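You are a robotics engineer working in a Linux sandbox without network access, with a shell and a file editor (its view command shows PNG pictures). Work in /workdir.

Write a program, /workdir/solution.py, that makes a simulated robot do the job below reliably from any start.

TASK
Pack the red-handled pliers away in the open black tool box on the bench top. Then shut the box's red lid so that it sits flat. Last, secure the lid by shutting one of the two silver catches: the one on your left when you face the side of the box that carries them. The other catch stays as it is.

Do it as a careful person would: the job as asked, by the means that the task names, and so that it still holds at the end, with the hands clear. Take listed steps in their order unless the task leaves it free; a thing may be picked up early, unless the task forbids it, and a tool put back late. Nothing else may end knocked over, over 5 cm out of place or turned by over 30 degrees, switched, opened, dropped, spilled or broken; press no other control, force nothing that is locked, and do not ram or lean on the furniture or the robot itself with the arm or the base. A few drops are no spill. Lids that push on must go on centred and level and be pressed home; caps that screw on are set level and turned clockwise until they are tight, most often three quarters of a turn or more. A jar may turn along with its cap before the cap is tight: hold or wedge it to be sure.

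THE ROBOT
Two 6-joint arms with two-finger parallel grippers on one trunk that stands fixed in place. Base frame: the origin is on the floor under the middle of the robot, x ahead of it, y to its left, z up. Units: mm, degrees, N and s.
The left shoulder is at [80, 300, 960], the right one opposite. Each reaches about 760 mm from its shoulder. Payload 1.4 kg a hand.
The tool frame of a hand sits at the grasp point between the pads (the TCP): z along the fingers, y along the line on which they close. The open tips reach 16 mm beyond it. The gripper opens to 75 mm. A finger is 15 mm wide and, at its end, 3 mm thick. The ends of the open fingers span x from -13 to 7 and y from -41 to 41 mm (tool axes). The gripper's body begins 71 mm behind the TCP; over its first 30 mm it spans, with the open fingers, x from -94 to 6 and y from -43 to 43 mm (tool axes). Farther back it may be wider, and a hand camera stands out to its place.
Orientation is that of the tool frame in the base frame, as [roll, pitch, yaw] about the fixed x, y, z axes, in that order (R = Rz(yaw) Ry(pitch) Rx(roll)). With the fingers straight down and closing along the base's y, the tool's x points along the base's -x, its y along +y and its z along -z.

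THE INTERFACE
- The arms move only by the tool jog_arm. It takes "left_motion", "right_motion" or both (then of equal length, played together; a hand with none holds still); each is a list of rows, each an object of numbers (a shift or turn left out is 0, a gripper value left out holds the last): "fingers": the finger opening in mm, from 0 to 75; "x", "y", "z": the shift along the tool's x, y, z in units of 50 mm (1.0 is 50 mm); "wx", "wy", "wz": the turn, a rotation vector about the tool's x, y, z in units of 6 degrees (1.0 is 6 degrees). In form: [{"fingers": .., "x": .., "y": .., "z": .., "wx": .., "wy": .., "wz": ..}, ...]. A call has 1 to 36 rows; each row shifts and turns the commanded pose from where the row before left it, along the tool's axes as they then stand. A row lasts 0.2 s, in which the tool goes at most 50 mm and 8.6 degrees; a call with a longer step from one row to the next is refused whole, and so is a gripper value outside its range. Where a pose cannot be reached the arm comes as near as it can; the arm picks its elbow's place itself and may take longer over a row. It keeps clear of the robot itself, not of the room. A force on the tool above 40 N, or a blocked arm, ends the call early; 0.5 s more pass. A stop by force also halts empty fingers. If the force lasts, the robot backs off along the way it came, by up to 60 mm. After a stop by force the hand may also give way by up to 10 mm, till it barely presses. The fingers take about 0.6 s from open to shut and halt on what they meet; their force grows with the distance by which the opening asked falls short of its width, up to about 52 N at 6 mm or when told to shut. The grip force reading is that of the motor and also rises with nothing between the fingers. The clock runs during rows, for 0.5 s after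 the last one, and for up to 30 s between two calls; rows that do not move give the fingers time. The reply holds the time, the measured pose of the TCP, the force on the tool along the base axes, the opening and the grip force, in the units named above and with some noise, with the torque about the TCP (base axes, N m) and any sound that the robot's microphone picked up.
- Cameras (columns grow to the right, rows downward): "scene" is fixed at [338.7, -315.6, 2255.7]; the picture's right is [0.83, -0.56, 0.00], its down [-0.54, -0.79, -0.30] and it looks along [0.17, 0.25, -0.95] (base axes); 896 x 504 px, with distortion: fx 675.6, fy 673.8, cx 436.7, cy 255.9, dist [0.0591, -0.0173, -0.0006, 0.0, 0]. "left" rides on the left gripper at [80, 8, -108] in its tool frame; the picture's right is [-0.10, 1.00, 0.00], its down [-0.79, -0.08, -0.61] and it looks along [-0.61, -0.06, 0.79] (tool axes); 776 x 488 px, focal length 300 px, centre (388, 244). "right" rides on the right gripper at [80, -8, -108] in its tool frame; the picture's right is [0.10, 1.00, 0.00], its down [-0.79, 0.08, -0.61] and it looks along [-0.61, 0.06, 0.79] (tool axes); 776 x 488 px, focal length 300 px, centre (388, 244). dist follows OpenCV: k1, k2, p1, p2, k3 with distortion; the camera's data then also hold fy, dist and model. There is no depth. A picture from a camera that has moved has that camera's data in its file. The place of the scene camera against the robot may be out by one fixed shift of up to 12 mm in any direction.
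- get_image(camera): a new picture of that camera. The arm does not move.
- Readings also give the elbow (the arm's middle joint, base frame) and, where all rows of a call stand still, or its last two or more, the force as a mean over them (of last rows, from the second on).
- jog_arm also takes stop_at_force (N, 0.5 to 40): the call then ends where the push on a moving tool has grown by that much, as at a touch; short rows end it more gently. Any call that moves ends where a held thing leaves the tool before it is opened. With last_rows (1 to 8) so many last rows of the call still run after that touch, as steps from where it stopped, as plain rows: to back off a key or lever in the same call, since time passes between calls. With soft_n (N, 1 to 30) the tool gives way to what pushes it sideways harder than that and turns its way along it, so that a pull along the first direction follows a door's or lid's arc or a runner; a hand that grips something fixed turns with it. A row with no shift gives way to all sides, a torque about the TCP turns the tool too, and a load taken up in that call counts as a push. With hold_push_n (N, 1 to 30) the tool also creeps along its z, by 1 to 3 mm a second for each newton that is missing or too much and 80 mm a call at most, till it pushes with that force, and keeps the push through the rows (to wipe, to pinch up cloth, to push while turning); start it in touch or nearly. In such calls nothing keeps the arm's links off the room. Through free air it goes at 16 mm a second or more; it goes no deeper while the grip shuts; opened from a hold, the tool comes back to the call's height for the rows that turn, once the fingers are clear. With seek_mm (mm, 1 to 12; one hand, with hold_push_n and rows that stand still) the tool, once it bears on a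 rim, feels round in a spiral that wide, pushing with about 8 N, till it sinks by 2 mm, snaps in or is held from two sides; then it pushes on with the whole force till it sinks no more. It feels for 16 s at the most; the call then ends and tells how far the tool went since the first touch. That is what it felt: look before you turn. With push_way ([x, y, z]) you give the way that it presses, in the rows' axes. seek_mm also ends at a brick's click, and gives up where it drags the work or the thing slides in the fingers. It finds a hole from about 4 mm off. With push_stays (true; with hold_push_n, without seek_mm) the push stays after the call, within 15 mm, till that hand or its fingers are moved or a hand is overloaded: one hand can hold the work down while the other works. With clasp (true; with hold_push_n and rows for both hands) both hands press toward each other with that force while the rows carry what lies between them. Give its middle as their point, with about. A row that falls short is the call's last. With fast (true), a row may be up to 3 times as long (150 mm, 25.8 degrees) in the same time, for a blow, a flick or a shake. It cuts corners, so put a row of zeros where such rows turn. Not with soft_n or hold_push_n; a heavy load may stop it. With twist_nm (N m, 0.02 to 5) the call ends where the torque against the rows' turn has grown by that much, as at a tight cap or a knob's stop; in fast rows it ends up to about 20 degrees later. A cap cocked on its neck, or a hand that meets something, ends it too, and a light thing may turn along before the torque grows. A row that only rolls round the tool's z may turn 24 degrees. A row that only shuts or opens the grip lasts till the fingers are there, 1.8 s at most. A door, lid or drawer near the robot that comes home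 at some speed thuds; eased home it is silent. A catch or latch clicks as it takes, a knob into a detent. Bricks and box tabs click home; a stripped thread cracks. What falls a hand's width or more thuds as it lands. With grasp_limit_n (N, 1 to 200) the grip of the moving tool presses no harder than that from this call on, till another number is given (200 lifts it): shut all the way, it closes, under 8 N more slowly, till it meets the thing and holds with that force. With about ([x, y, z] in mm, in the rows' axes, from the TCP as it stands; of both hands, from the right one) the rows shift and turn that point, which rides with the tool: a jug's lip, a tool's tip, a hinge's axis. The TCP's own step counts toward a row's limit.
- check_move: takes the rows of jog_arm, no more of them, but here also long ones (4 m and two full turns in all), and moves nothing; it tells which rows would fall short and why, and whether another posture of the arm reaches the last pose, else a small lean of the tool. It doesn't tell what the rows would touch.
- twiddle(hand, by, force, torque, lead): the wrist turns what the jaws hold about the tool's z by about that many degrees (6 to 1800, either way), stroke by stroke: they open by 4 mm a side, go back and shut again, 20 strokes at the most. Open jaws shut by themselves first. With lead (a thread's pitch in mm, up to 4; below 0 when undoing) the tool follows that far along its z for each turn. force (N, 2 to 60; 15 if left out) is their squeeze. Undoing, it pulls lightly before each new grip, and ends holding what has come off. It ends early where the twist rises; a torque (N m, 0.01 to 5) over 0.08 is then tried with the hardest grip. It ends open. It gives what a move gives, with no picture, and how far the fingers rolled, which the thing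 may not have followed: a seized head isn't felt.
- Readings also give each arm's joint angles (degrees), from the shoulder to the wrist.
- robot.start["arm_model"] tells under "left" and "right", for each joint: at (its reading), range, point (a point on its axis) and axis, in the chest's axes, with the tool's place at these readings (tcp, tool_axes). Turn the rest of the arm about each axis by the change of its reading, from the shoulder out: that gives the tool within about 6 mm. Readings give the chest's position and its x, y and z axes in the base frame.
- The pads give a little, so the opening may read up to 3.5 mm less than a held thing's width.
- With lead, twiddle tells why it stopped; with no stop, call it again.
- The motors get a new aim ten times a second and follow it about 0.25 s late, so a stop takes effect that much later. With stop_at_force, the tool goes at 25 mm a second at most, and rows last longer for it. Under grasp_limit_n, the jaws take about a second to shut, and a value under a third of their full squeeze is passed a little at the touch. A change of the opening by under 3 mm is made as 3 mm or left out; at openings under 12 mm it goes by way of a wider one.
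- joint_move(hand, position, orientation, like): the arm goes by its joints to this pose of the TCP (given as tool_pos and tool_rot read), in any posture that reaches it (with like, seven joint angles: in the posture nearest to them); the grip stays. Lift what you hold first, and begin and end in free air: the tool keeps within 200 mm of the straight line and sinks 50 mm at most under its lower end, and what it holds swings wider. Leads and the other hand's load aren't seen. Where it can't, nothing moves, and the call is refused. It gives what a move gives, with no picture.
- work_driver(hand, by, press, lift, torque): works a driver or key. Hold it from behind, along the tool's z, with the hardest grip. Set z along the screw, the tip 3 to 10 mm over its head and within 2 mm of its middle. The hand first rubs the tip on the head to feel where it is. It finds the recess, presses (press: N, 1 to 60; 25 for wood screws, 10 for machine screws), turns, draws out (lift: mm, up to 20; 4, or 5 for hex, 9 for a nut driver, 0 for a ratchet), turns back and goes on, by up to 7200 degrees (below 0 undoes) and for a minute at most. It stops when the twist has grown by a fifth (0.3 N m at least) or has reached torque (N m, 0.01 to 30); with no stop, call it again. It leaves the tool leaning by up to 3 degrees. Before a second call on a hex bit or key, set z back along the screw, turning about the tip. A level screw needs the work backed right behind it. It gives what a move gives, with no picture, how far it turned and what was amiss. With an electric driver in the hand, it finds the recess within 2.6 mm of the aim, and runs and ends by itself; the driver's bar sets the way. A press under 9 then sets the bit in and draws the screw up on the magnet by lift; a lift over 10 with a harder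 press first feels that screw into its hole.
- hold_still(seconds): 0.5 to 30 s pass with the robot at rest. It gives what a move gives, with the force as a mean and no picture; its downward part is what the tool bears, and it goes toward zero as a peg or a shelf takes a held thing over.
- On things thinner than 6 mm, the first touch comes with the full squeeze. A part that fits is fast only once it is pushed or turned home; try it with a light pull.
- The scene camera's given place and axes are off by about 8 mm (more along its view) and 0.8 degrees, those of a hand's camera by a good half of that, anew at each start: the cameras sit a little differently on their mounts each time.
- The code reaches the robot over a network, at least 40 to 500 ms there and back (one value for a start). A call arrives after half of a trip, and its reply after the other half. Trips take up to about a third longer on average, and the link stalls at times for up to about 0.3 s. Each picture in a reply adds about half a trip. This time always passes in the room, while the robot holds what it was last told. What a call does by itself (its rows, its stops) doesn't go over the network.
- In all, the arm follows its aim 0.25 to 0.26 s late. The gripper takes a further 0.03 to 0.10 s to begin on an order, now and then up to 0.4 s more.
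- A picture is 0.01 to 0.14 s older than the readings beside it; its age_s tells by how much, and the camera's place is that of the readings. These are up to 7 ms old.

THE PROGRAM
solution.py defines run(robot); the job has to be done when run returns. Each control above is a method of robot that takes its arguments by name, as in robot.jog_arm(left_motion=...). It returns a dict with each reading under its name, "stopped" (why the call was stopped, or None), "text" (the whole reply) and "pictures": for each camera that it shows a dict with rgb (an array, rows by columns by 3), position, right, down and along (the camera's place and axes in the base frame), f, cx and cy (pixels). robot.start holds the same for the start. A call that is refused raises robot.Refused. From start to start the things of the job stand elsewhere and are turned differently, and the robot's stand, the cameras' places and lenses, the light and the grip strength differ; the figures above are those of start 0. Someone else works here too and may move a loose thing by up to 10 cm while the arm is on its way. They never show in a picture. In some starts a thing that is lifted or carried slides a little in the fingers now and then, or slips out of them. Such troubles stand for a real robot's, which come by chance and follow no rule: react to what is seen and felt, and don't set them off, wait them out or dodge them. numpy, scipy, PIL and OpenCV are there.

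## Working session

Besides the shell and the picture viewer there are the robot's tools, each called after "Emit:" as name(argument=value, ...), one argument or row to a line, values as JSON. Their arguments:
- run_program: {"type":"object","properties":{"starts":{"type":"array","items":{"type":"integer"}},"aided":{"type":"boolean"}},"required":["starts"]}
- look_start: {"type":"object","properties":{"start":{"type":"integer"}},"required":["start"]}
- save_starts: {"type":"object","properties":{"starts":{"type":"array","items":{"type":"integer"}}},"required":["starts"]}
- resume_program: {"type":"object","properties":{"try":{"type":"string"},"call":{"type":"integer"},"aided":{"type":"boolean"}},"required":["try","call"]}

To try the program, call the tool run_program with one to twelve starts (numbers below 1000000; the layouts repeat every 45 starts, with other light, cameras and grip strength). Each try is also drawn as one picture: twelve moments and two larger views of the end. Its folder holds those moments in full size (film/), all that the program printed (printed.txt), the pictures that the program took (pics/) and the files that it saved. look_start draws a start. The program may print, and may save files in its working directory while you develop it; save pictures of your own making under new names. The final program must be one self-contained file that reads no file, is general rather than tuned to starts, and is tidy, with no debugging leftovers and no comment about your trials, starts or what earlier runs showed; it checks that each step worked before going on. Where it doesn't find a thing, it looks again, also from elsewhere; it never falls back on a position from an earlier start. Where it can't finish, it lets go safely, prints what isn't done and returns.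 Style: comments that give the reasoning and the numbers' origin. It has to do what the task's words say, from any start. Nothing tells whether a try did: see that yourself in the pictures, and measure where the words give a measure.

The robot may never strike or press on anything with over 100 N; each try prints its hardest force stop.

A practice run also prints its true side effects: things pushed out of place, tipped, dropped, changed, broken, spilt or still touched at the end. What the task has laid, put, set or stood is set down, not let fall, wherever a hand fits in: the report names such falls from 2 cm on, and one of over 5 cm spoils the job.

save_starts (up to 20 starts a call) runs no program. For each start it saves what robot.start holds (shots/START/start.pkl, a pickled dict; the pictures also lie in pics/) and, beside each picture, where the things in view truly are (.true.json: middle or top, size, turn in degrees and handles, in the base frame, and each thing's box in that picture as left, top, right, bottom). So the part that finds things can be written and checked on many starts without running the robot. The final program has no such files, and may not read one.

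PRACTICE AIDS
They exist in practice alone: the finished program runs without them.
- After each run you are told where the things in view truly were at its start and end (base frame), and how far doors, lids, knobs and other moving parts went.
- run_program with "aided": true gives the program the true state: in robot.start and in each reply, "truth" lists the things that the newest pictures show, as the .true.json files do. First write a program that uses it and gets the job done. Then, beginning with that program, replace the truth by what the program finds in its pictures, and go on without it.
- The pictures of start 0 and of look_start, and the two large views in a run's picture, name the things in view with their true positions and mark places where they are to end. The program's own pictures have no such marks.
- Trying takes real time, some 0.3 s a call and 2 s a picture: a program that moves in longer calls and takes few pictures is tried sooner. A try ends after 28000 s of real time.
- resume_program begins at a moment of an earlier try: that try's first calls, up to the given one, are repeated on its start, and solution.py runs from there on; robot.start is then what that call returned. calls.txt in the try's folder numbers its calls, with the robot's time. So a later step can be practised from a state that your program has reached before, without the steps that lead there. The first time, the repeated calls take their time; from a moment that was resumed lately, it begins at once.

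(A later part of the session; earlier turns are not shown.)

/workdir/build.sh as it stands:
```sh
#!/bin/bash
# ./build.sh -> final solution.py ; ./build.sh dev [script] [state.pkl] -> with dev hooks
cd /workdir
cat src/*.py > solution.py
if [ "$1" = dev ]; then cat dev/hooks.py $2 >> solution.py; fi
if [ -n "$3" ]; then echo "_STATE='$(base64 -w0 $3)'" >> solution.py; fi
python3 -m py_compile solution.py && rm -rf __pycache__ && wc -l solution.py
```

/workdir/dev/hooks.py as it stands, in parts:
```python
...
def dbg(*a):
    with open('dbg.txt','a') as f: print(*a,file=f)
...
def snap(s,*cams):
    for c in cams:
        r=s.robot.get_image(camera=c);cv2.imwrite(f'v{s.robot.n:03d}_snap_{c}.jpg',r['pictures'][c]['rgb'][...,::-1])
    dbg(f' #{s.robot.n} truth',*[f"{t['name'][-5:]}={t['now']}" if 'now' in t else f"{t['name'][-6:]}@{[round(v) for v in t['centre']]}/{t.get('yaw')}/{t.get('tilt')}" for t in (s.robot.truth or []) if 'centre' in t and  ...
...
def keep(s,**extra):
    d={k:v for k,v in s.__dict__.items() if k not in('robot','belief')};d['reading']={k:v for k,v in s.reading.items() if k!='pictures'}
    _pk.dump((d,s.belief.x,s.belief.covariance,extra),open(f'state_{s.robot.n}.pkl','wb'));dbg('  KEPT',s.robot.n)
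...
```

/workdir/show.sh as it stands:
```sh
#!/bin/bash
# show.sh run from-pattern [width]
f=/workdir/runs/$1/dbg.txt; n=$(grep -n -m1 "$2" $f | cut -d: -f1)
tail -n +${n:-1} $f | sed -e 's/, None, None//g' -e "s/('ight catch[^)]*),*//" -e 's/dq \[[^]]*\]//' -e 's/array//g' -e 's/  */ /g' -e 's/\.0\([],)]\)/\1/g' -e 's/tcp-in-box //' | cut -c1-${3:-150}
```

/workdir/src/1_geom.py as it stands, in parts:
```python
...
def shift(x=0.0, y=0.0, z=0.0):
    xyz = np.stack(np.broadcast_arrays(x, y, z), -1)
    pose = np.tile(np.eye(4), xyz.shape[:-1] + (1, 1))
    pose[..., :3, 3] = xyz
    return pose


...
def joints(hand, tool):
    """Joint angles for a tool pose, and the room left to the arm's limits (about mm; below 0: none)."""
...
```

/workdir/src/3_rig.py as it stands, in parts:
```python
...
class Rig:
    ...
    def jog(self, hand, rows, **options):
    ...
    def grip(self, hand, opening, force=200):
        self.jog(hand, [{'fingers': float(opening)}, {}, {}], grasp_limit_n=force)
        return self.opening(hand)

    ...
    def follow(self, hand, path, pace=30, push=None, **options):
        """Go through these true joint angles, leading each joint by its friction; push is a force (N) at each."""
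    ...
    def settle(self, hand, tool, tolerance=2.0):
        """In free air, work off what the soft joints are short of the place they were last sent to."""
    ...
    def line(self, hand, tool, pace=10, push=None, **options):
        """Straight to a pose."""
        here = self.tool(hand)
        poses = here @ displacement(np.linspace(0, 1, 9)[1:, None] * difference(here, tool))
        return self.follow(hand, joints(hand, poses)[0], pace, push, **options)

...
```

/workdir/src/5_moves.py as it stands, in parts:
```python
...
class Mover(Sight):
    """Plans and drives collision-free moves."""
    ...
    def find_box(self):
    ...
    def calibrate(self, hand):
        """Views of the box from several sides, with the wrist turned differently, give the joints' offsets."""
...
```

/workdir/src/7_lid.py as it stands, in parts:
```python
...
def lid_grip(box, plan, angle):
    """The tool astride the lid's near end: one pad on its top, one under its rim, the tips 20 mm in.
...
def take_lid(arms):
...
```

View /workdir/runs/020_start28/film.png

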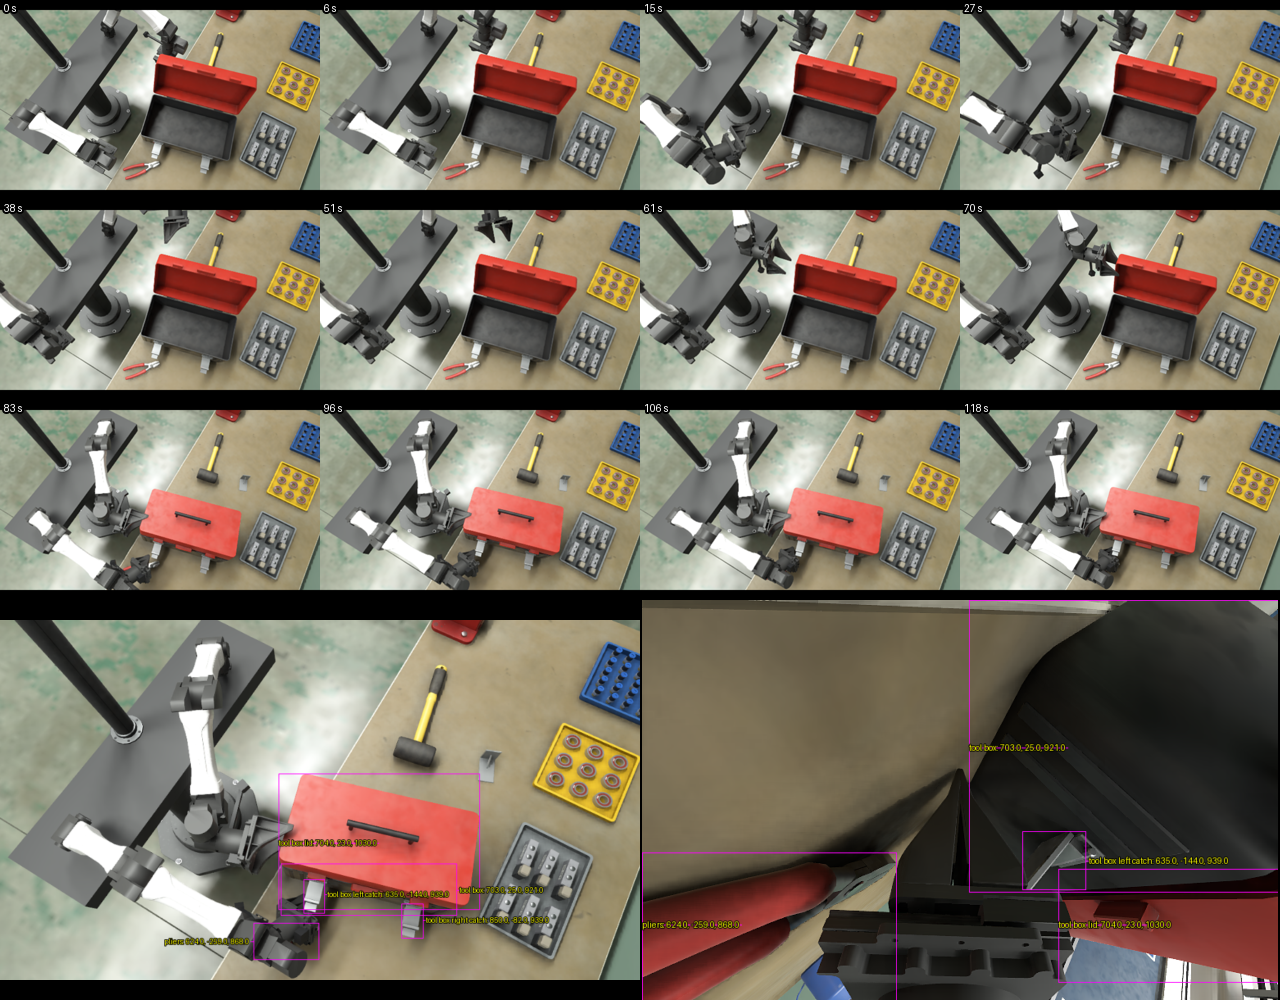

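```bash
cd /workdir && cat > dev/x11.py <<'EOF'
def run(robot):
    m=Mover(robot);m.find_box();h='left';m.calibrate(h)
    y=round([t for t in robot.start['truth'] if t['name']=='tool box'][0]['centre'][1])
    ang,mode={10:(9,'slow'),-36:(6,'slow'),-43:(6,'quick'),194:(3.5,'fast'),66:(6,'fast')}.get(y,(6,'slow'));dbg('VARIANT',ang,mode)
    p=take_lid(m);dbg(p)
    m.follow(h,joints(h,lid_grip(m.box,p,np.linspace(105,16,19)))[0],12);m.lid=10;snap(m,h)
    m.settle(h,lid_grip(m.box,p,16));snap(m,h)
    m.follow(h,joints(h,lid_grip(m.box,p,np.linspace(16,ang,5)))[0],3);snap(m,h)
    m.settle(h,lid_grip(m.box,p,ang),1.5);snap(m,h)
    m.grip(h,60);snap(m,h);keep(m,p=p)
    if mode=='slow': m.line(h,lid_grip(m.box,p,ang)@shift(z=-55),6)
    elif mode=='quick': m.jog(h,[{'z':-.95},{'z':-.5},{}])
    else: m.jog(h,[{'z':-1.6},{}],fast=True)
    snap(m,h,'scene');m.grip(h,0,10);m.grip(h,75)
EOF
./build.sh dev dev/x11.py; python3 dev/sim.py 2
```

```text
1228 solution.pyTraceback (most recent call last):
  File "/workdir/dev/sim.py", line 33, in <module>
    t=time.time();run(Dry(int(n)));print(n,'dry ok',round(time.time()-t,1))
                  ~~~^^^^^^^^^^^^^
  File "<string>", line 1217, in run
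KeyError: 'centre'
```

Emit:
run_program(
  starts=[28,20,2,22],
  aided=true,
)

```text
start 28: the program crashed; ended at 29 s after 11 calls; force stops 0; side effects: none; picture: runs/022_start28/film.png
truly, at the start (base frame, mm): pliers middle [624.0, -259.0, 868.0], turned 47.0 degrees; tool box top [714.0, 10.0, 863.0], turned 14.0 degrees; tool box lid middle [672.0, 180.0, 1078.0], turned to 105.0 degrees (shut 0.0, open 105.0); tool box left catch middle [640.0, -156.0, 939.0], turned to 90.0 degrees (shut 0.0, open 90.0); rubber mallet middle [650.0, 450.0, 889.0], turned -80.0 degrees; oily hose clamp middle [680.0, -476.0, 866.0], turned 0.0 degrees; oily hose clamp middle [680.0, -606.0, 866.0], turned 0.0 degrees; tool box middle [714.0, 10.0, 921.0], turned 14.0 degrees
truly, at the end (base frame, mm): pliers middle [624.0, -259.0, 868.0], turned 47.0 degrees; tool box top [714.0, 10.0, 863.0], turned 14.0 degrees; tool box lid middle [672.0, 180.0, 1078.0], turned to 105.0 degrees (shut 0.0, open 105.0); tool box left catch middle [640.0, -156.0, 939.0], turned to 90.0 degrees (shut 0.0, open 90.0); rubber mallet middle [650.0, 450.0, 889.0], turned -80.0 degrees; tool box middle [714.0, 10.0, 921.0], turned 14.0 degrees
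truly, parts that move: tool box lid turns from 0 (shut) to 105 (open) degrees: 105 at the start, 105 to 105 on the way, 105 at the end; tool box left catch turns from 0 (shut) to 90 (open) degrees: 90 at the start, 90 to 90 on the way, 90 at the end
Traceback (most recent call last):
  File "solution.py", line 1217, in run
    y=round([t for t in robot.start['truth'] if t['name']=='tool box'][0]['centre'][1])
            ~~~~~~~~~~~~~~~~~~~~~~~~~~~~~~~~~~~~~~~~~~~~~~~~~~~~~~~~~~~~~^^^^^^^^^^
KeyError: 'centre'

start 20: the program crashed; ended at 25 s after 11 calls; force stops 0; side effects: none; picture: runs/022_start20/film.png
truly, at the start (base frame, mm): pliers middle [660.0, -310.0, 868.0], turned 19.0 degrees; tool box top [691.0, -36.0, 863.0], turned 18.0 degrees; tool box lid middle [637.0, 131.0, 1078.0], turned to 105.0 degrees (shut 0.0, open 105.0); tool box left catch middle [628.0, -206.0, 939.0], turned to 90.0 degrees (shut 0.0, open 90.0); rubber mallet middle [650.0, 350.0, 889.0], turned -80.0 degrees; tool box middle [691.0, -36.0, 921.0], turned 18.0 degrees; oily hose clamp middle [680.0, -576.0, 866.0], turned 0.0 degrees; vice screw bar middle [465.0, 700.0, 906.0], turned to -0.0 degrees (shut 0.0, open 200.0); vice jaw middle [540.0, 700.0, 930.0], slid to -0.0 (shut 0.0, open 80.0)
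truly, at the end (base frame, mm): pliers middle [660.0, -310.0, 868.0], turned 19.0 degrees; tool box top [691.0, -36.0, 863.0], turned 18.0 degrees; tool box lid middle [637.0, 131.0, 1078.0], turned to 105.0 degrees (shut 0.0, open 105.0); tool box left catch middle [628.0, -206.0, 939.0], turned to 90.0 degrees (shut 0.0, open 90.0); rubber mallet middle [650.0, 350.0, 889.0], turned -80.0 degrees; tool box middle [691.0, -36.0, 921.0], turned 18.0 degrees; oily hose clamp middle [680.0, -576.0, 866.0], turned 0.0 degrees; steel angle bracket middle [860.0, 291.0, 885.0], turned -70.0 degrees
truly, parts that move: tool box lid turns from 0 (shut) to 105 (open) degrees: 105 at the start, 105 to 105 on the way, 105 at the end; tool box left catch turns from 0 (shut) to 90 (open) degrees: 90 at the start, 90 to 90 on the way, 90 at the end; vice screw bar turns from 0 (shut) to 200 (open) degrees: -0 at the start, -0 to -0 on the way, -0 at the end; vice jaw slides from 0 (shut) to 80 (open) mm: -0 at the start, -0 to -0 on the way, -0 at the end
Traceback (most recent call last):
  File "solution.py", line 1217, in run
    y=round([t for t in robot.start['truth'] if t['name']=='tool box'][0]['centre'][1])
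            ~~~~~~~~~~~~~~~~~~~~~~~~~~~~~~~~~~~~~~~~~~~~~~~~~~~~~~~~~~~~~^^^^^^^^^^
KeyError: 'centre'

start 2: the program crashed; ended at 25 s after 11 calls; force stops 0; side effects: none; picture: runs/022_start2/film.png
truly, at the start (base frame, mm): pliers middle [691.0, -287.0, 868.0], turned -6.0 degrees; tool box top [692.0, -43.0, 863.0], turned 10.0 degrees; tool box lid middle [663.0, 130.0, 1078.0], turned to 105.0 degrees (shut 0.0, open 105.0); tool box left catch middle [605.0, -203.0, 939.0], turned to 90.0 degrees (shut 0.0, open 90.0); rubber mallet middle [650.0, 350.0, 889.0], turned -80.0 degrees; tool box middle [692.0, -43.0, 921.0], turned 10.0 degrees; oily hose clamp middle [680.0, -576.0, 866.0], turned 0.0 degrees; vice screw bar middle [465.0, 700.0, 906.0], turned to -0.0 degrees (shut 0.0, open 200.0); vice jaw middle [540.0, 700.0, 930.0], slid to -0.0 (shut 0.0, open 80.0)
truly, at the end (base frame, mm): pliers middle [691.0, -287.0, 868.0], turned -6.0 degrees; tool box top [692.0, -43.0, 863.0], turned 10.0 degrees; tool box lid middle [663.0, 130.0, 1078.0], turned to 105.0 degrees (shut 0.0, open 105.0); tool box left catch middle [605.0, -203.0, 939.0], turned to 90.0 degrees (shut 0.0, open 90.0); rubber mallet middle [650.0, 350.0, 889.0], turned -80.0 degrees; tool box middle [692.0, -43.0, 921.0], turned 10.0 degrees; oily hose clamp middle [680.0, -576.0, 866.0], turned 0.0 degrees; steel angle bracket middle [860.0, 265.0, 885.0], turned -70.0 degrees
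truly, parts that move: tool box lid turns from 0 (shut) to 105 (open) degrees: 105 at the start, 105 to 105 on the way, 105 at the end; tool box left catch turns from 0 (shut) to 90 (open) degrees: 90 at the start, 90 to 90 on the way, 90 at the end; vice screw bar turns from 0 (shut) to 200 (open) degrees: -0 at the start, -0 to -0 on the way, -0 at the end; vice jaw slides from 0 (shut) to 80 (open) mm: -0 at the start, -0 to -0 on the way, -0 at the end
Traceback (most recent call last):
  File "solution.py", line 1217, in run
    y=round([t for t in robot.start['truth'] if t['name']=='tool box'][0]['centre'][1])
            ~~~~~~~~~~~~~~~~~~~~~~~~~~~~~~~~~~~~~~~~~~~~~~~~~~~~~~~~~~~~~^^^^^^^^^^
KeyError: 'centre'

start 22: the program crashed; ended at 27 s after 11 calls; force stops 0; side effects: none; picture: runs/022_start22/film.png
truly, at the start (base frame, mm): pliers middle [670.0, -185.0, 868.0], turned -127.0 degrees; tool box top [707.0, 194.0, 863.0], turned 18.0 degrees; tool box lid middle [654.0, 361.0, 1078.0], turned to 105.0 degrees (shut 0.0, open 105.0); tool box left catch middle [643.0, 24.0, 939.0], turned to 90.0 degrees (shut 0.0, open 90.0); oily hose clamp middle [680.0, -376.0, 866.0], turned 0.0 degrees; oily hose clamp middle [680.0, -506.0, 866.0], turned 0.0 degrees; rubber mallet middle [650.0, 550.0, 889.0], turned -80.0 degrees; greasy bearing middle [600.0, -650.0, 866.0], turned 0.0 degrees; tool box middle [707.0, 194.0, 921.0], turned 18.0 degrees
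truly, at the end (base frame, mm): pliers middle [670.0, -185.0, 868.0], turned -127.0 degrees; tool box top [707.0, 194.0, 863.0], turned 18.0 degrees; tool box lid middle [654.0, 361.0, 1078.0], turned to 105.0 degrees (shut 0.0, open 105.0); tool box left catch middle [643.0, 24.0, 939.0], turned to 90.0 degrees (shut 0.0, open 90.0); rubber mallet middle [650.0, 550.0, 889.0], turned -80.0 degrees; oily hose clamp middle [680.0, -376.0, 866.0], turned 0.0 degrees; tool box middle [707.0, 194.0, 921.0], turned 18.0 degrees; greasy bearing middle [600.0, -650.0, 866.0], turned 0.0 degrees
truly, parts that move: tool box lid turns from 0 (shut) to 105 (open) degrees: 105 at the start, 105 to 105 on the way, 105 at the end; tool box left catch turns from 0 (shut) to 90 (open) degrees: 90 at the start, 90 to 90 on the way, 90 at the end
Traceback (most recent call last):
  File "solution.py", line 1217, in run
    y=round([t for t in robot.start['truth'] if t['name']=='tool box'][0]['centre'][1])
            ~~~~~~~~~~~~~~~~~~~~~~~~~~~~~~~~~~~~~~~~~~~~~~~~~~~~~~~~~~~~~^^^^^^^^^^
KeyError: 'centre'
```

```bash
cd /workdir && for s in 28 20 2 22; do grep VARIANT runs/022_start$s/dbg.txt; ./show.sh 022_start$s "grip left (0, 10" 150 | sed 's/pliers@[^ ]* [^ ]* [^ ]* //'; done
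```

```text
 #1 look scene True (138, 184, ([-0.9, 0.2, -0.8, -0.1, -0.2, -0.6])) tries 14 box [736.6 4.1 14.1] moved [-715.4 175.6 0. ] 
 #2 t=6 l to [376.3 302.5 994.7] err [-1.7 0.7 -1.2] F [0.2, 0, -2.1] w 75.0 
 #3 t=9 r to [ 376.5 -300. 994.2] err [-1.8 -0.1 -1.7] F [0.1, 1, -2] w 75.0 
 #4 look scene True (150, 196, ([ 0.1, 0. , -0.1, 0. , -0.1, 0.1])) tries 1 box [736.3 3.9 14.1] moved [0.4 0.2 0. ] 
 #5 grip left (75,) {} -> 75.0 0.1
 #6 t=15 l to [ 454.3 239.5 1156.7] err [ 0.7 -0.7 -3.2] F [-3.3, -1.8, -5.4] w 75.0 
 #7 look left True (126, 150, ([-0.9, 1.1, 0.2, 0.3, -0.4, -0.4])) tries 1 box [727.8 10.2 14. ] moved [ 10.2 -10.4 5.7] [ 0. -0. -0.3 -1.7 -0.9 0.9]
 #8 t=23 l to [ 471.1 52.3 1165.4] err [-0.7 1.4 -1.6] F [-1.8, 5.1, -2.9] w 75.0 
 #9 look left True (121, 137, ([-0. , -1.1, 0.5, -0.7, -0.5, 1.1])) tries 1 box [721.3 8.5 13.9] moved [ 7.1 4.1 -1.6] [-0.4 -0.1 -0.3 -0.3 -1.4 -0.6]
 #10 t=28 l to [ 505.4 290.9 1148.3] err [-1.4 -0.9 -2.4] F [-4.2, -1.7, -3.1] w 75.0 
 #11 look left True (122, 126, ([-0.2, -0.1, -0.4, 0.5, -0.1, 0. ])) tries 1 box [720.8 8.3 13.8] moved [ 1. -0.2 -0.5] [-0.5 -0. -0.3 -0.4 -1.5 -0.5]
 mount left True 70 72 [-4. -2. -1.1 0. -0.1 0.1]
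 #1 look scene True (170, 196, ([ 1.2, 0.5, -1. , 2.7, 0.6, 2.5])) tries 7 box [681.4 -52.1 17.2] moved [-635.5 251.1 0. ] 
 #2 t=5 l to [379.7 302.9 995.8] err [-0.7 0.6 -1.9] F [3.2, 0, -1.2] w 75.0 
 #3 t=7 r to [ 378.4 -298.5 994.2] err [-1.3 0.2 -2.4] F [-3.1, 0, -4.2] w 75.0 
 #4 look scene True (168, 196, ([ 0.1, -0.2, 0.2, 1.1, 0.4, -0.1])) tries 1 box [683.8 -56. 17.3] moved [-0.9 5.2 0. ] 
 #5 grip left (75,) {} -> 75.0 0.1
 #6 t=12 l to [ 444.3 221.1 1142.9] err [ 1.2 0.1 -2.3] F [0.1, -0.5, -1.8] w 75.0 
 #7 look left True (145, 165, ([ 0.8, 1. , 1.5, -0.7, -0.3, 0.8])) tries 1 box [677.7 -44.7 17.5] moved [ -2.7 -16.2 -4.5] [ 0.8 0.3 0.4 1.8 0. -0.3]
 #8 t=20 l to [ 401.6 -4.4 1170.6] err [-0.3 1.1 -1.7] F [0, 2.9, -0.9] w 75.0 
 #9 look left True (122, 134, ([ 0.5, -1.1, 0.9, -1. , -0.4, 0.4])) tries 1 box [673.7 -43.8 17.2] moved [ 4.6 -0.5 -4.7] [ 0.4 0.5 0.5 3.4 -0.7 -2.3]
 #10 t=25 l to [ 495.2 234.9 1146.5] err [ 0.4 -0. 2.4] F [0.9, -0.3, 1.4] w 75.0 
 #11 look left True (76, 80, ([ 0.6, -0.4, -0.7, 0.1, 0.6, -0.1])) tries 1 box [674.4 -44.3 17.2] moved [-2.5 1.4 1.6] [ 0.4 0.2 0.5 3.7 -0.7 -2.4]
 mount left True 70 72 [-1.7 1.2 2.1 -0.1 -0. 0.1]
 #1 look scene True (181, 190, ([-0.6, 0. , -0.5, 0.8, -0.5, -1.2])) tries 14 box [699.8 -44.4 9.5] moved [-682.9 159.4 0. ] 
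 #2 t=6 l to [378.9 298. 995.2] err [-0.9 -0.8 -1.8] F [-1, 0.3, -2.1] w 75.0 
 #3 t=8 r to [ 377.7 -300.9 994.4] err [-1.5 -0.4 -1.9] F [0.2, 0.3, -1.3] w 75.0 
 #4 look scene True (181, 190, ([-0.1, 0.1, 0.1, 0.4, -0.2, -0. ])) tries 1 box [699.1 -46.2 9.5] moved [1. 1.8 0. ] 
 #5 grip left (75,) {} -> 75.0 0.1
 #6 t=14 l to [ 405.9 166.7 1162.8] err [ 0. -0.9 -2.2] F [2.1, 0.4, 0.6] w 75.0 
 #7 look left True (166, 188, ([-0.5, -0.7, 1.8, -1.7, -0.2, -0.1])) tries 1 box [690.7 -38.7 9.7] moved [ 10.2 0.7 -10.2] [ 0.1 0.7 0.6 1.5 2.6 -3.1]
 #8 t=19 l to [ 453.6 1.4 1150.5] err [ 0.9 -0.4 -0.1] F [2.2, -2.4, 2.3] w 75.0 
 #9 look left True (96, 106, ([-0.7, 0.8, -0.3, -0.4, 0.2, 0.1])) tries 1 box [688.4 -34.1 9.8] moved [-0.2 -3.4 2.6] [ 0.3 0.4 0.6 1.8 2.8 -3. ]
 #10 t=24 l to [ 497.6 257.1 1140.9] err [-0.8 -0.4 0.9] F [1.1, 0.5, 2.6] w 75.0 
 #11 look left True (72, 76, ([ 1.3, 0.5, -0.3, -0.2, -0.4, -0.1])) tries 1 box [689.2 -34.4 9.9] moved [-4.1 0.7 0.8] [ 0.3 -0.1 0.5 2.6 2.9 -2.8]
 mount left True 67 72 [ 2.1 -2. 4.9 0. 0. -0.1]
 #1 look scene True (144, 196, ([-0.2, -0.1, -0.3, 0.1, -0.4, 0. ])) tries 7 box [725.9 214.3 18.2] moved [-756.5 22.7 0. ] 
 #2 t=4 l to [284.4 298.3 995.9] err [-1. -0.5 -0.1] F [1, 0.2, -2] w 75.0 
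 #3 t=7 r to [ 376.2 -299.6 994.5] err [-0.2 0.6 -1.5] F [0.3, -0.3, -1.7] w 75.0 
 #4 look scene True (142, 196, ([ 0.2, -0. , 0. , 0.1, -0.4, 0. ])) tries 1 box [723.3 213. 18.1] moved [ 2.8 -1.1 0. ] 
 #5 grip left (75,) {} -> 75.0 0.1
 #6 t=12 l to [ 438.5 214.7 1151.5] err [ 1.4 -0.2 -0.8] F [-2.5, 2.9, -3.5] w 75.0 
 #7 look left True (150, 169, ([-1.6, -0.5, 0.2, -1.2, -0. , 1.3])) tries 1 box [712. 204.8 18.6] moved [21.3 9.4 7.7] [-0. -0. -0.2 -1.6 2. -3.2]
 #8 t=19 l to [ 430.6 398.6 1153.9] err [-0.1 -2.2 -1.8] F [0.9, 1.6, 1.8] w 75.0 
 #9 look left True (119, 177, ([-0. , 0.1, -0.8, 0.1, 0.8, -0.2])) tries 1 box [715.7 204.2 18.2] moved [-4.6 1.9 1.1] [-0.3 0. -0.1 -2.1 1.4 -3.9]
 #10 t=27 l to [ 493.2 437.6 1119.1] err [-0.7 0.2 -0.6] F [-2.7, -2.1, -2.4] w 75.0 
 #11 look left True (107, 112, ([-0.1, 0.5, -0.6, 0.6, 0.4, -0.2])) tries 1 box [715.9 203.6 18.1] moved [-1.1 0.4 1. ] [-0.4 -0.1 -0. -2.1 1. -4. ]
 mount left True 70 72 [ 3.6 -2.9 6.4 -0.1 0.1 0.1]
```

```bash
cd /workdir && python3 - <<'EOF'
s=open('dev/x11.py').read()
s=s.replace("[0]['centre'][1])","[-1].get('centre',[t for t in robot.start['truth'] if t['name']=='tool box'][0].get('top',[0,0]))[1])")
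open('dev/x11.py','w').write(s)
EOF
./build.sh dev dev/x11.py; for s in 28 20 2 22; do python3 dev/sim.py $s 2>&1 | tail -1 | cut -c1-100; grep VARIANT /tmp/dry/dbg.txt; done
```

```text
1228 solution.py
28 dry ok 5.9
VARIANT 9 slow
20 dry ok 4.9
VARIANT 6 slow
2 dry ok 6.1
VARIANT 6 quick
AssertionError: [  0.   0. -80.   0.   0.   0.]
VARIANT 3.5 fast
```

Emit:
run_program(
  starts=[28,20,2,22],
  aided=true,
)

```text
start 28: the program ran to its end; ended at 88 s after 39 calls; force stops 0; side effects: none; picture: runs/023_start28/film.png
truly, at the start (base frame, mm): pliers middle [624.0, -259.0, 868.0], turned 47.0 degrees; tool box top [714.0, 10.0, 863.0], turned 14.0 degrees; tool box lid middle [672.0, 180.0, 1078.0], turned to 105.0 degrees (shut 0.0, open 105.0); tool box left catch middle [640.0, -156.0, 939.0], turned to 90.0 degrees (shut 0.0, open 90.0); rubber mallet middle [650.0, 450.0, 889.0], turned -80.0 degrees; oily hose clamp middle [680.0, -476.0, 866.0], turned 0.0 degrees; oily hose clamp middle [680.0, -606.0, 866.0], turned 0.0 degrees; tool box middle [714.0, 10.0, 921.0], turned 14.0 degrees
truly, at the end (base frame, mm): pliers middle [624.0, -259.0, 868.0], turned 47.0 degrees; tool box lid middle [714.0, 5.0, 1026.0], turned to -0.0 degrees (shut 0.0, open 105.0); tool box left catch middle [639.0, -157.0, 939.0], turned to 90.0 degrees (shut 0.0, open 90.0); tool box middle [713.0, 9.0, 921.0], turned 14.0 degrees; oily hose clamp middle [680.0, -476.0, 866.0], turned 0.0 degrees; tool box right catch middle [856.0, -102.0, 939.0], turned to 90.0 degrees (shut 0.0, open 90.0)
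truly, parts that move: tool box lid turns from 0 (shut) to 105 (open) degrees: 105 at the start, -0 to 105 on the way, -0 at the end; tool box left catch turns from 0 (shut) to 90 (open) degrees: 90 at the start, 90 to 90 on the way, 90 at the end; tool box right catch turns from 0 (shut) to 90 (open) degrees: 90 at the start, 90 to 90 on the way, 90 at the end

start 20: the program ran to its end; ended at 74 s after 40 calls; force stops 0; side effects: none; picture: runs/023_start20/film.png
truly, at the start (base frame, mm): pliers middle [660.0, -310.0, 868.0], turned 19.0 degrees; tool box top [691.0, -36.0, 863.0], turned 18.0 degrees; tool box lid middle [637.0, 131.0, 1078.0], turned to 105.0 degrees (shut 0.0, open 105.0); tool box left catch middle [628.0, -206.0, 939.0], turned to 90.0 degrees (shut 0.0, open 90.0); rubber mallet middle [650.0, 350.0, 889.0], turned -80.0 degrees; tool box middle [691.0, -36.0, 921.0], turned 18.0 degrees; oily hose clamp middle [680.0, -576.0, 866.0], turned 0.0 degrees; vice screw bar middle [465.0, 700.0, 906.0], turned to -0.0 degrees (shut 0.0, open 200.0); vice jaw middle [540.0, 700.0, 930.0], slid to -0.0 (shut 0.0, open 80.0)
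truly, at the end (base frame, mm): pliers middle [660.0, -310.0, 868.0], turned 19.0 degrees; tool box lid middle [678.0, -37.0, 1026.0], turned to -0.0 degrees (shut 0.0, open 105.0); tool box left catch middle [606.0, -201.0, 939.0], turned to 90.0 degrees (shut 0.0, open 90.0); tool box middle [677.0, -34.0, 921.0], turned 15.0 degrees; tool box right catch middle [822.0, -142.0, 939.0], turned to 90.0 degrees (shut 0.0, open 90.0); oily hose clamp middle [680.0, -576.0, 866.0], turned 0.0 degrees
truly, parts that move: tool box lid turns from 0 (shut) to 105 (open) degrees: 105 at the start, -0 to 105 on the way, -0 at the end; tool box left catch turns from 0 (shut) to 90 (open) degrees: 90 at the start, 90 to 90 on the way, 90 at the end; vice screw bar turns from 0 (shut) to 200 (open) degrees: -0 at the start, -0 to -0 on the way, -0 at the end; vice jaw slides from 0 (shut) to 80 (open) mm: -0 at the start, -0 to -0 on the way, -0 at the end; tool box right catch turns from 0 (shut) to 90 (open) degrees: 90 at the start, 90 to 90 on the way, 90 at the end

start 2: the program ran to its end; ended at 67 s after 37 calls; force stops 0; side effects: tool box is still touched; tool box lid is still touched; picture: runs/023_start2/film.png
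truly, at the start (base frame, mm): pliers middle [691.0, -287.0, 868.0], turned -6.0 degrees; tool box top [692.0, -43.0, 863.0], turned 10.0 degrees; tool box lid middle [663.0, 130.0, 1078.0], turned to 105.0 degrees (shut 0.0, open 105.0); tool box left catch middle [605.0, -203.0, 939.0], turned to 90.0 degrees (shut 0.0, open 90.0); rubber mallet middle [650.0, 350.0, 889.0], turned -80.0 degrees; tool box middle [692.0, -43.0, 921.0], turned 10.0 degrees; oily hose clamp middle [680.0, -576.0, 866.0], turned 0.0 degrees; vice screw bar middle [465.0, 700.0, 906.0], turned to -0.0 degrees (shut 0.0, open 200.0); vice jaw middle [540.0, 700.0, 930.0], slid to -0.0 (shut 0.0, open 80.0)
truly, at the end (base frame, mm): pliers middle [691.0, -287.0, 868.0], turned -6.0 degrees; tool box lid middle [646.0, -56.0, 1030.0], turned to 2.4 degrees (shut 0.0, open 105.0); tool box left catch middle [553.0, -210.0, 939.0], turned to 90.0 degrees (shut 0.0, open 90.0); tool box middle [646.0, -54.0, 921.0], turned 7.0 degrees; tool box right catch middle [775.0, -181.0, 939.0], turned to 90.0 degrees (shut 0.0, open 90.0); oily hose clamp middle [680.0, -576.0, 866.0], turned 0.0 degrees
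truly, parts that move: tool box lid turns from 0 (shut) to 105 (open) degrees: 105 at the start, 2.2 to 105 on the way, 2.4 at the end; tool box left catch turns from 0 (shut) to 90 (open) degrees: 90 at the start, 90 to 90 on the way, 90 at the end; vice screw bar turns from 0 (shut) to 200 (open) degrees: -0 at the start, -0 to -0 on the way, -0 at the end; vice jaw slides from 0 (shut) to 80 (open) mm: -0 at the start, -0 to -0 on the way, -0 at the end; tool box right catch turns from 0 (shut) to 90 (open) degrees: 90 at the start, 90 to 90 on the way, 90 at the end

start 22: the program ran to its end; ended at 74 s after 39 calls; force stops 0; side effects: none; picture: runs/023_start22/film.png
truly, at the start (base frame, mm): pliers middle [670.0, -185.0, 868.0], turned -127.0 degrees; tool box top [707.0, 194.0, 863.0], turned 18.0 degrees; tool box lid middle [654.0, 361.0, 1078.0], turned to 105.0 degrees (shut 0.0, open 105.0); tool box left catch middle [643.0, 24.0, 939.0], turned to 90.0 degrees (shut 0.0, open 90.0); oily hose clamp middle [680.0, -376.0, 866.0], turned 0.0 degrees; oily hose clamp middle [680.0, -506.0, 866.0], turned 0.0 degrees; rubber mallet middle [650.0, 550.0, 889.0], turned -80.0 degrees; greasy bearing middle [600.0, -650.0, 866.0], turned 0.0 degrees; tool box middle [707.0, 194.0, 921.0], turned 18.0 degrees
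truly, at the end (base frame, mm): pliers middle [670.0, -185.0, 868.0], turned -127.0 degrees; tool box lid middle [704.0, 190.0, 1026.0], turned to -0.0 degrees (shut 0.0, open 105.0); tool box left catch middle [637.0, 24.0, 939.0], turned to 90.0 degrees (shut 0.0, open 90.0); tool box middle [702.0, 193.0, 921.0], turned 17.0 degrees; oily hose clamp middle [680.0, -376.0, 866.0], turned 0.0 degrees; tool box right catch middle [851.0, 89.0, 939.0], turned to 90.0 degrees (shut 0.0, open 90.0); greasy bearing middle [600.0, -650.0, 866.0], turned 0.0 degrees
truly, parts that move: tool box lid turns from 0 (shut) to 105 (open) degrees: 105 at the start, -0 to 105 on the way, -0 at the end; tool box left catch turns from 0 (shut) to 90 (open) degrees: 90 at the start, 90 to 90 on the way, 90 at the end; tool box right catch turns from 0 (shut) to 90 (open) degrees: 90 at the start, 90 to 90 on the way, 90 at the end
```

```bash
cd /workdir && for s in 28 20 2 22; do grep VARIANT runs/023_start$s/dbg.txt; n=$(grep -n -m1 "grip left (0, 10" runs/023_start$s/dbg.txt | cut -d: -f1); tail -n +$n runs/023_start$s/dbg.txt | sed -e 's/pliers@[^x]*x //' -e 's/dq \[[^]]*\]//' -e 's/  */ /g' | cut -c1-130; done
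```

```text
VARIANT 9 slow
 #17 grip left (0, 10) {} -> 55.2 11.2
 #18 truth lid=105.0 catch=90.0 ol box@[714, 10, 921]/14.0/0
[-40. 0. -0.3]
 #19 t=52 l to [ 535.2 -64.2 1048.7] err [-0.8 -2.3 -8.4] F [0.2, 0.7, -1.3] w 55.2 
 #20 truth lid=10.6 catch=90.0 ol box@[714, 10, 921]/14.0/0
 #24 settle 4x err [ 0.4 0.6 -3.5]
 #25 truth lid=12.3 catch=90.0 ol box@[714, 10, 921]/14.0/0
 #26 t=64 l to [ 536.9 -71.2 1032. ] err [-2. 1.7 1.1] F [-4.2, 7.7, -1.5] w 55.0 
 #27 truth lid=7.5 catch=90.0 ol box@[714, 10, 921]/14.0/0
 #31 settle 4x err [-1.4 0.6 0.8]
 #32 truth lid=7.3 catch=90.0 ol box@[714, 10, 921]/14.0/0
 #33 grip left (60,) {} -> 60.3 1.2
 #34 truth lid=6.3 catch=90.0 ol box@[714, 10, 921]/14.0/0
 KEPT 34
 #35 left STOP/TEXT None ['heard: thud']
 #35 t=78 l to [ 483.4 -84. 1032. ] err [ 3.2 -4. 15.1] F [3.1, -4.6, 0.2] w 59.8 
 #37 truth lid=-0.0 catch=90.0 ol box@[713, 9, 921]/14.0/0
 #38 grip left (0, 10) {} -> 0.0 12.6
 #39 grip left (75,) {} -> 75.0 0.1
VARIANT 6 slow
 #18 grip left (0, 10) {} -> 54.7 11.6
 #19 truth lid=105.0 catch=90.0 ol box@[691, -36, 921]/18.0/0
[-39.6 7.9 -22.7]
 #20 t=47 l to [ 491.3 -125.4 1048.6] err [ 1.3 -0.6 -5.8] F [-1.5, 4.7, -0.9] w 54.7 
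 #21 truth lid=11.8 catch=90.0 ol box@[689, -34, 921]/17.0/0
 #25 settle 4x err [ 0.9 -0.1 -3.3]
 #26 truth lid=12.0 catch=90.0 ol box@[689, -34, 921]/17.0/0
 #27 t=57 l to [ 494.1 -134.6 1024.6] err [-0.2 3.6 1.3] F [-1.3, 1.7, -0.7] w 54.7 
 #28 truth lid=4.7 catch=90.0 ol box@[688, -33, 921]/17.0/0
 #32 settle 4x err [-0.3 1.8 -1. ]
 #33 truth lid=3.6 catch=90.0 ol box@[688, -33, 921]/17.0/0
 #34 grip left (60,) {} -> 60.0 1.2
 #35 truth lid=4.7 catch=90.0 ol box@[688, -34, 921]/17.0/0
 KEPT 35
 #36 left STOP/TEXT None ['heard: thud']
 #36 t=68 l to [ 439.3 -131. 1022.5] err [-0.9 -8.6 7.9] F [2.6, -5.6, -2.4] w 59.8 
 #38 truth lid=-0.0 catch=90.0 ol box@[677, -34, 921]/15.0/0
 #39 grip left (0, 10) {} -> 0.0 0.1
 #40 grip left (75,) {} -> 74.8 0.1
VARIANT 6 quick
 #17 grip left (0, 10) {} -> 54.8 11.8
 #18 truth lid=105.0 catch=90.0 ol box@[692, -43, 921]/10.0/0
[-39.7 0. -1.2]
 #19 t=46 l to [ 498.2 -91.4 1048.6] err [-0.8 -2.3 -5.9] F [-5.6, 9.7, -1.0] w 54.8 
 #20 truth lid=11.3 catch=90.0 ol box@[692, -43, 921]/10.0/0
 #24 settle 4x err [-0.4 -0.6 -2.5]
 #25 truth lid=12.0 catch=90.0 ol box@[692, -43, 921]/10.0/0
 #26 t=56 l to [ 499.8 -100.8 1024.6] err [-2. 1.3 3. ] F [-6.0, 10.1, -0.9] w 54.7 
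 #27 truth lid=4.6 catch=90.0 ol box@[692, -43, 921]/10.0/0
 #29 settle 2x err [-0.7 0.6 -0.4]
 #30 truth lid=3.0 catch=90.0 ol box@[692, -43, 921]/10.0/0
 #31 grip left (60,) {} -> 60.0 1.3
 #32 truth lid=2.8 catch=90.0 ol box@[692, -43, 921]/10.0/0
 KEPT 32
 #35 truth lid=2.3 catch=90.0 ol box@[646, -54, 921]/7.0/0
 #36 grip left (0, 10) {} -> 55.6 10.8
 #37 grip left (75,) {} -> 74.7 0.4
VARIANT 3.5 fast
 #19 grip left (0, 10) {} -> 54.9 12.2
 #20 truth lid=104.9 catch=90.0 ol box@[707, 194, 921]/18.0/0
[-40.1 -0.1 -0. ]
 #21 t=51 l to [ 539.8 117. 1048.7] err [ 0.3 -1. -7.1] F [-2.0, 1.6, -1.4] w 55.0 
 #22 truth lid=12.7 catch=90.0 ol box@[707, 194, 921]/17.0/0
 #26 settle 4x err [-0.2 -0.2 -4.2]
 #27 truth lid=13.6 catch=90.0 ol box@[707, 194, 921]/17.0/0
 #28 t=61 l to [ 543.3 106.3 1018.4] err [-1.3 1. 1.2] F [-1.3, 1.0, -2.2] w 55.0 
 #29 truth lid=3.5 catch=90.0 ol box@[707, 194, 921]/17.0/0
 #31 settle 2x err [-0.8 0.2 -0.1]
 #32 truth lid=3.0 catch=90.0 ol box@[707, 194, 921]/17.0/0
 #33 grip left (60,) {} -> 60.3 2.1
 #34 truth lid=3.3 catch=90.0 ol box@[707, 194, 921]/17.0/0
 KEPT 34
 #35 left STOP/TEXT None ['heard: thud']
 #37 truth lid=-0.0 catch=90.0 ol box@[702, 193, 921]/17.0/0
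 #38 grip left (0, 10) {} -> 0.0 11.2
 #39 grip left (75,) {} -> 75.0 0.1
```

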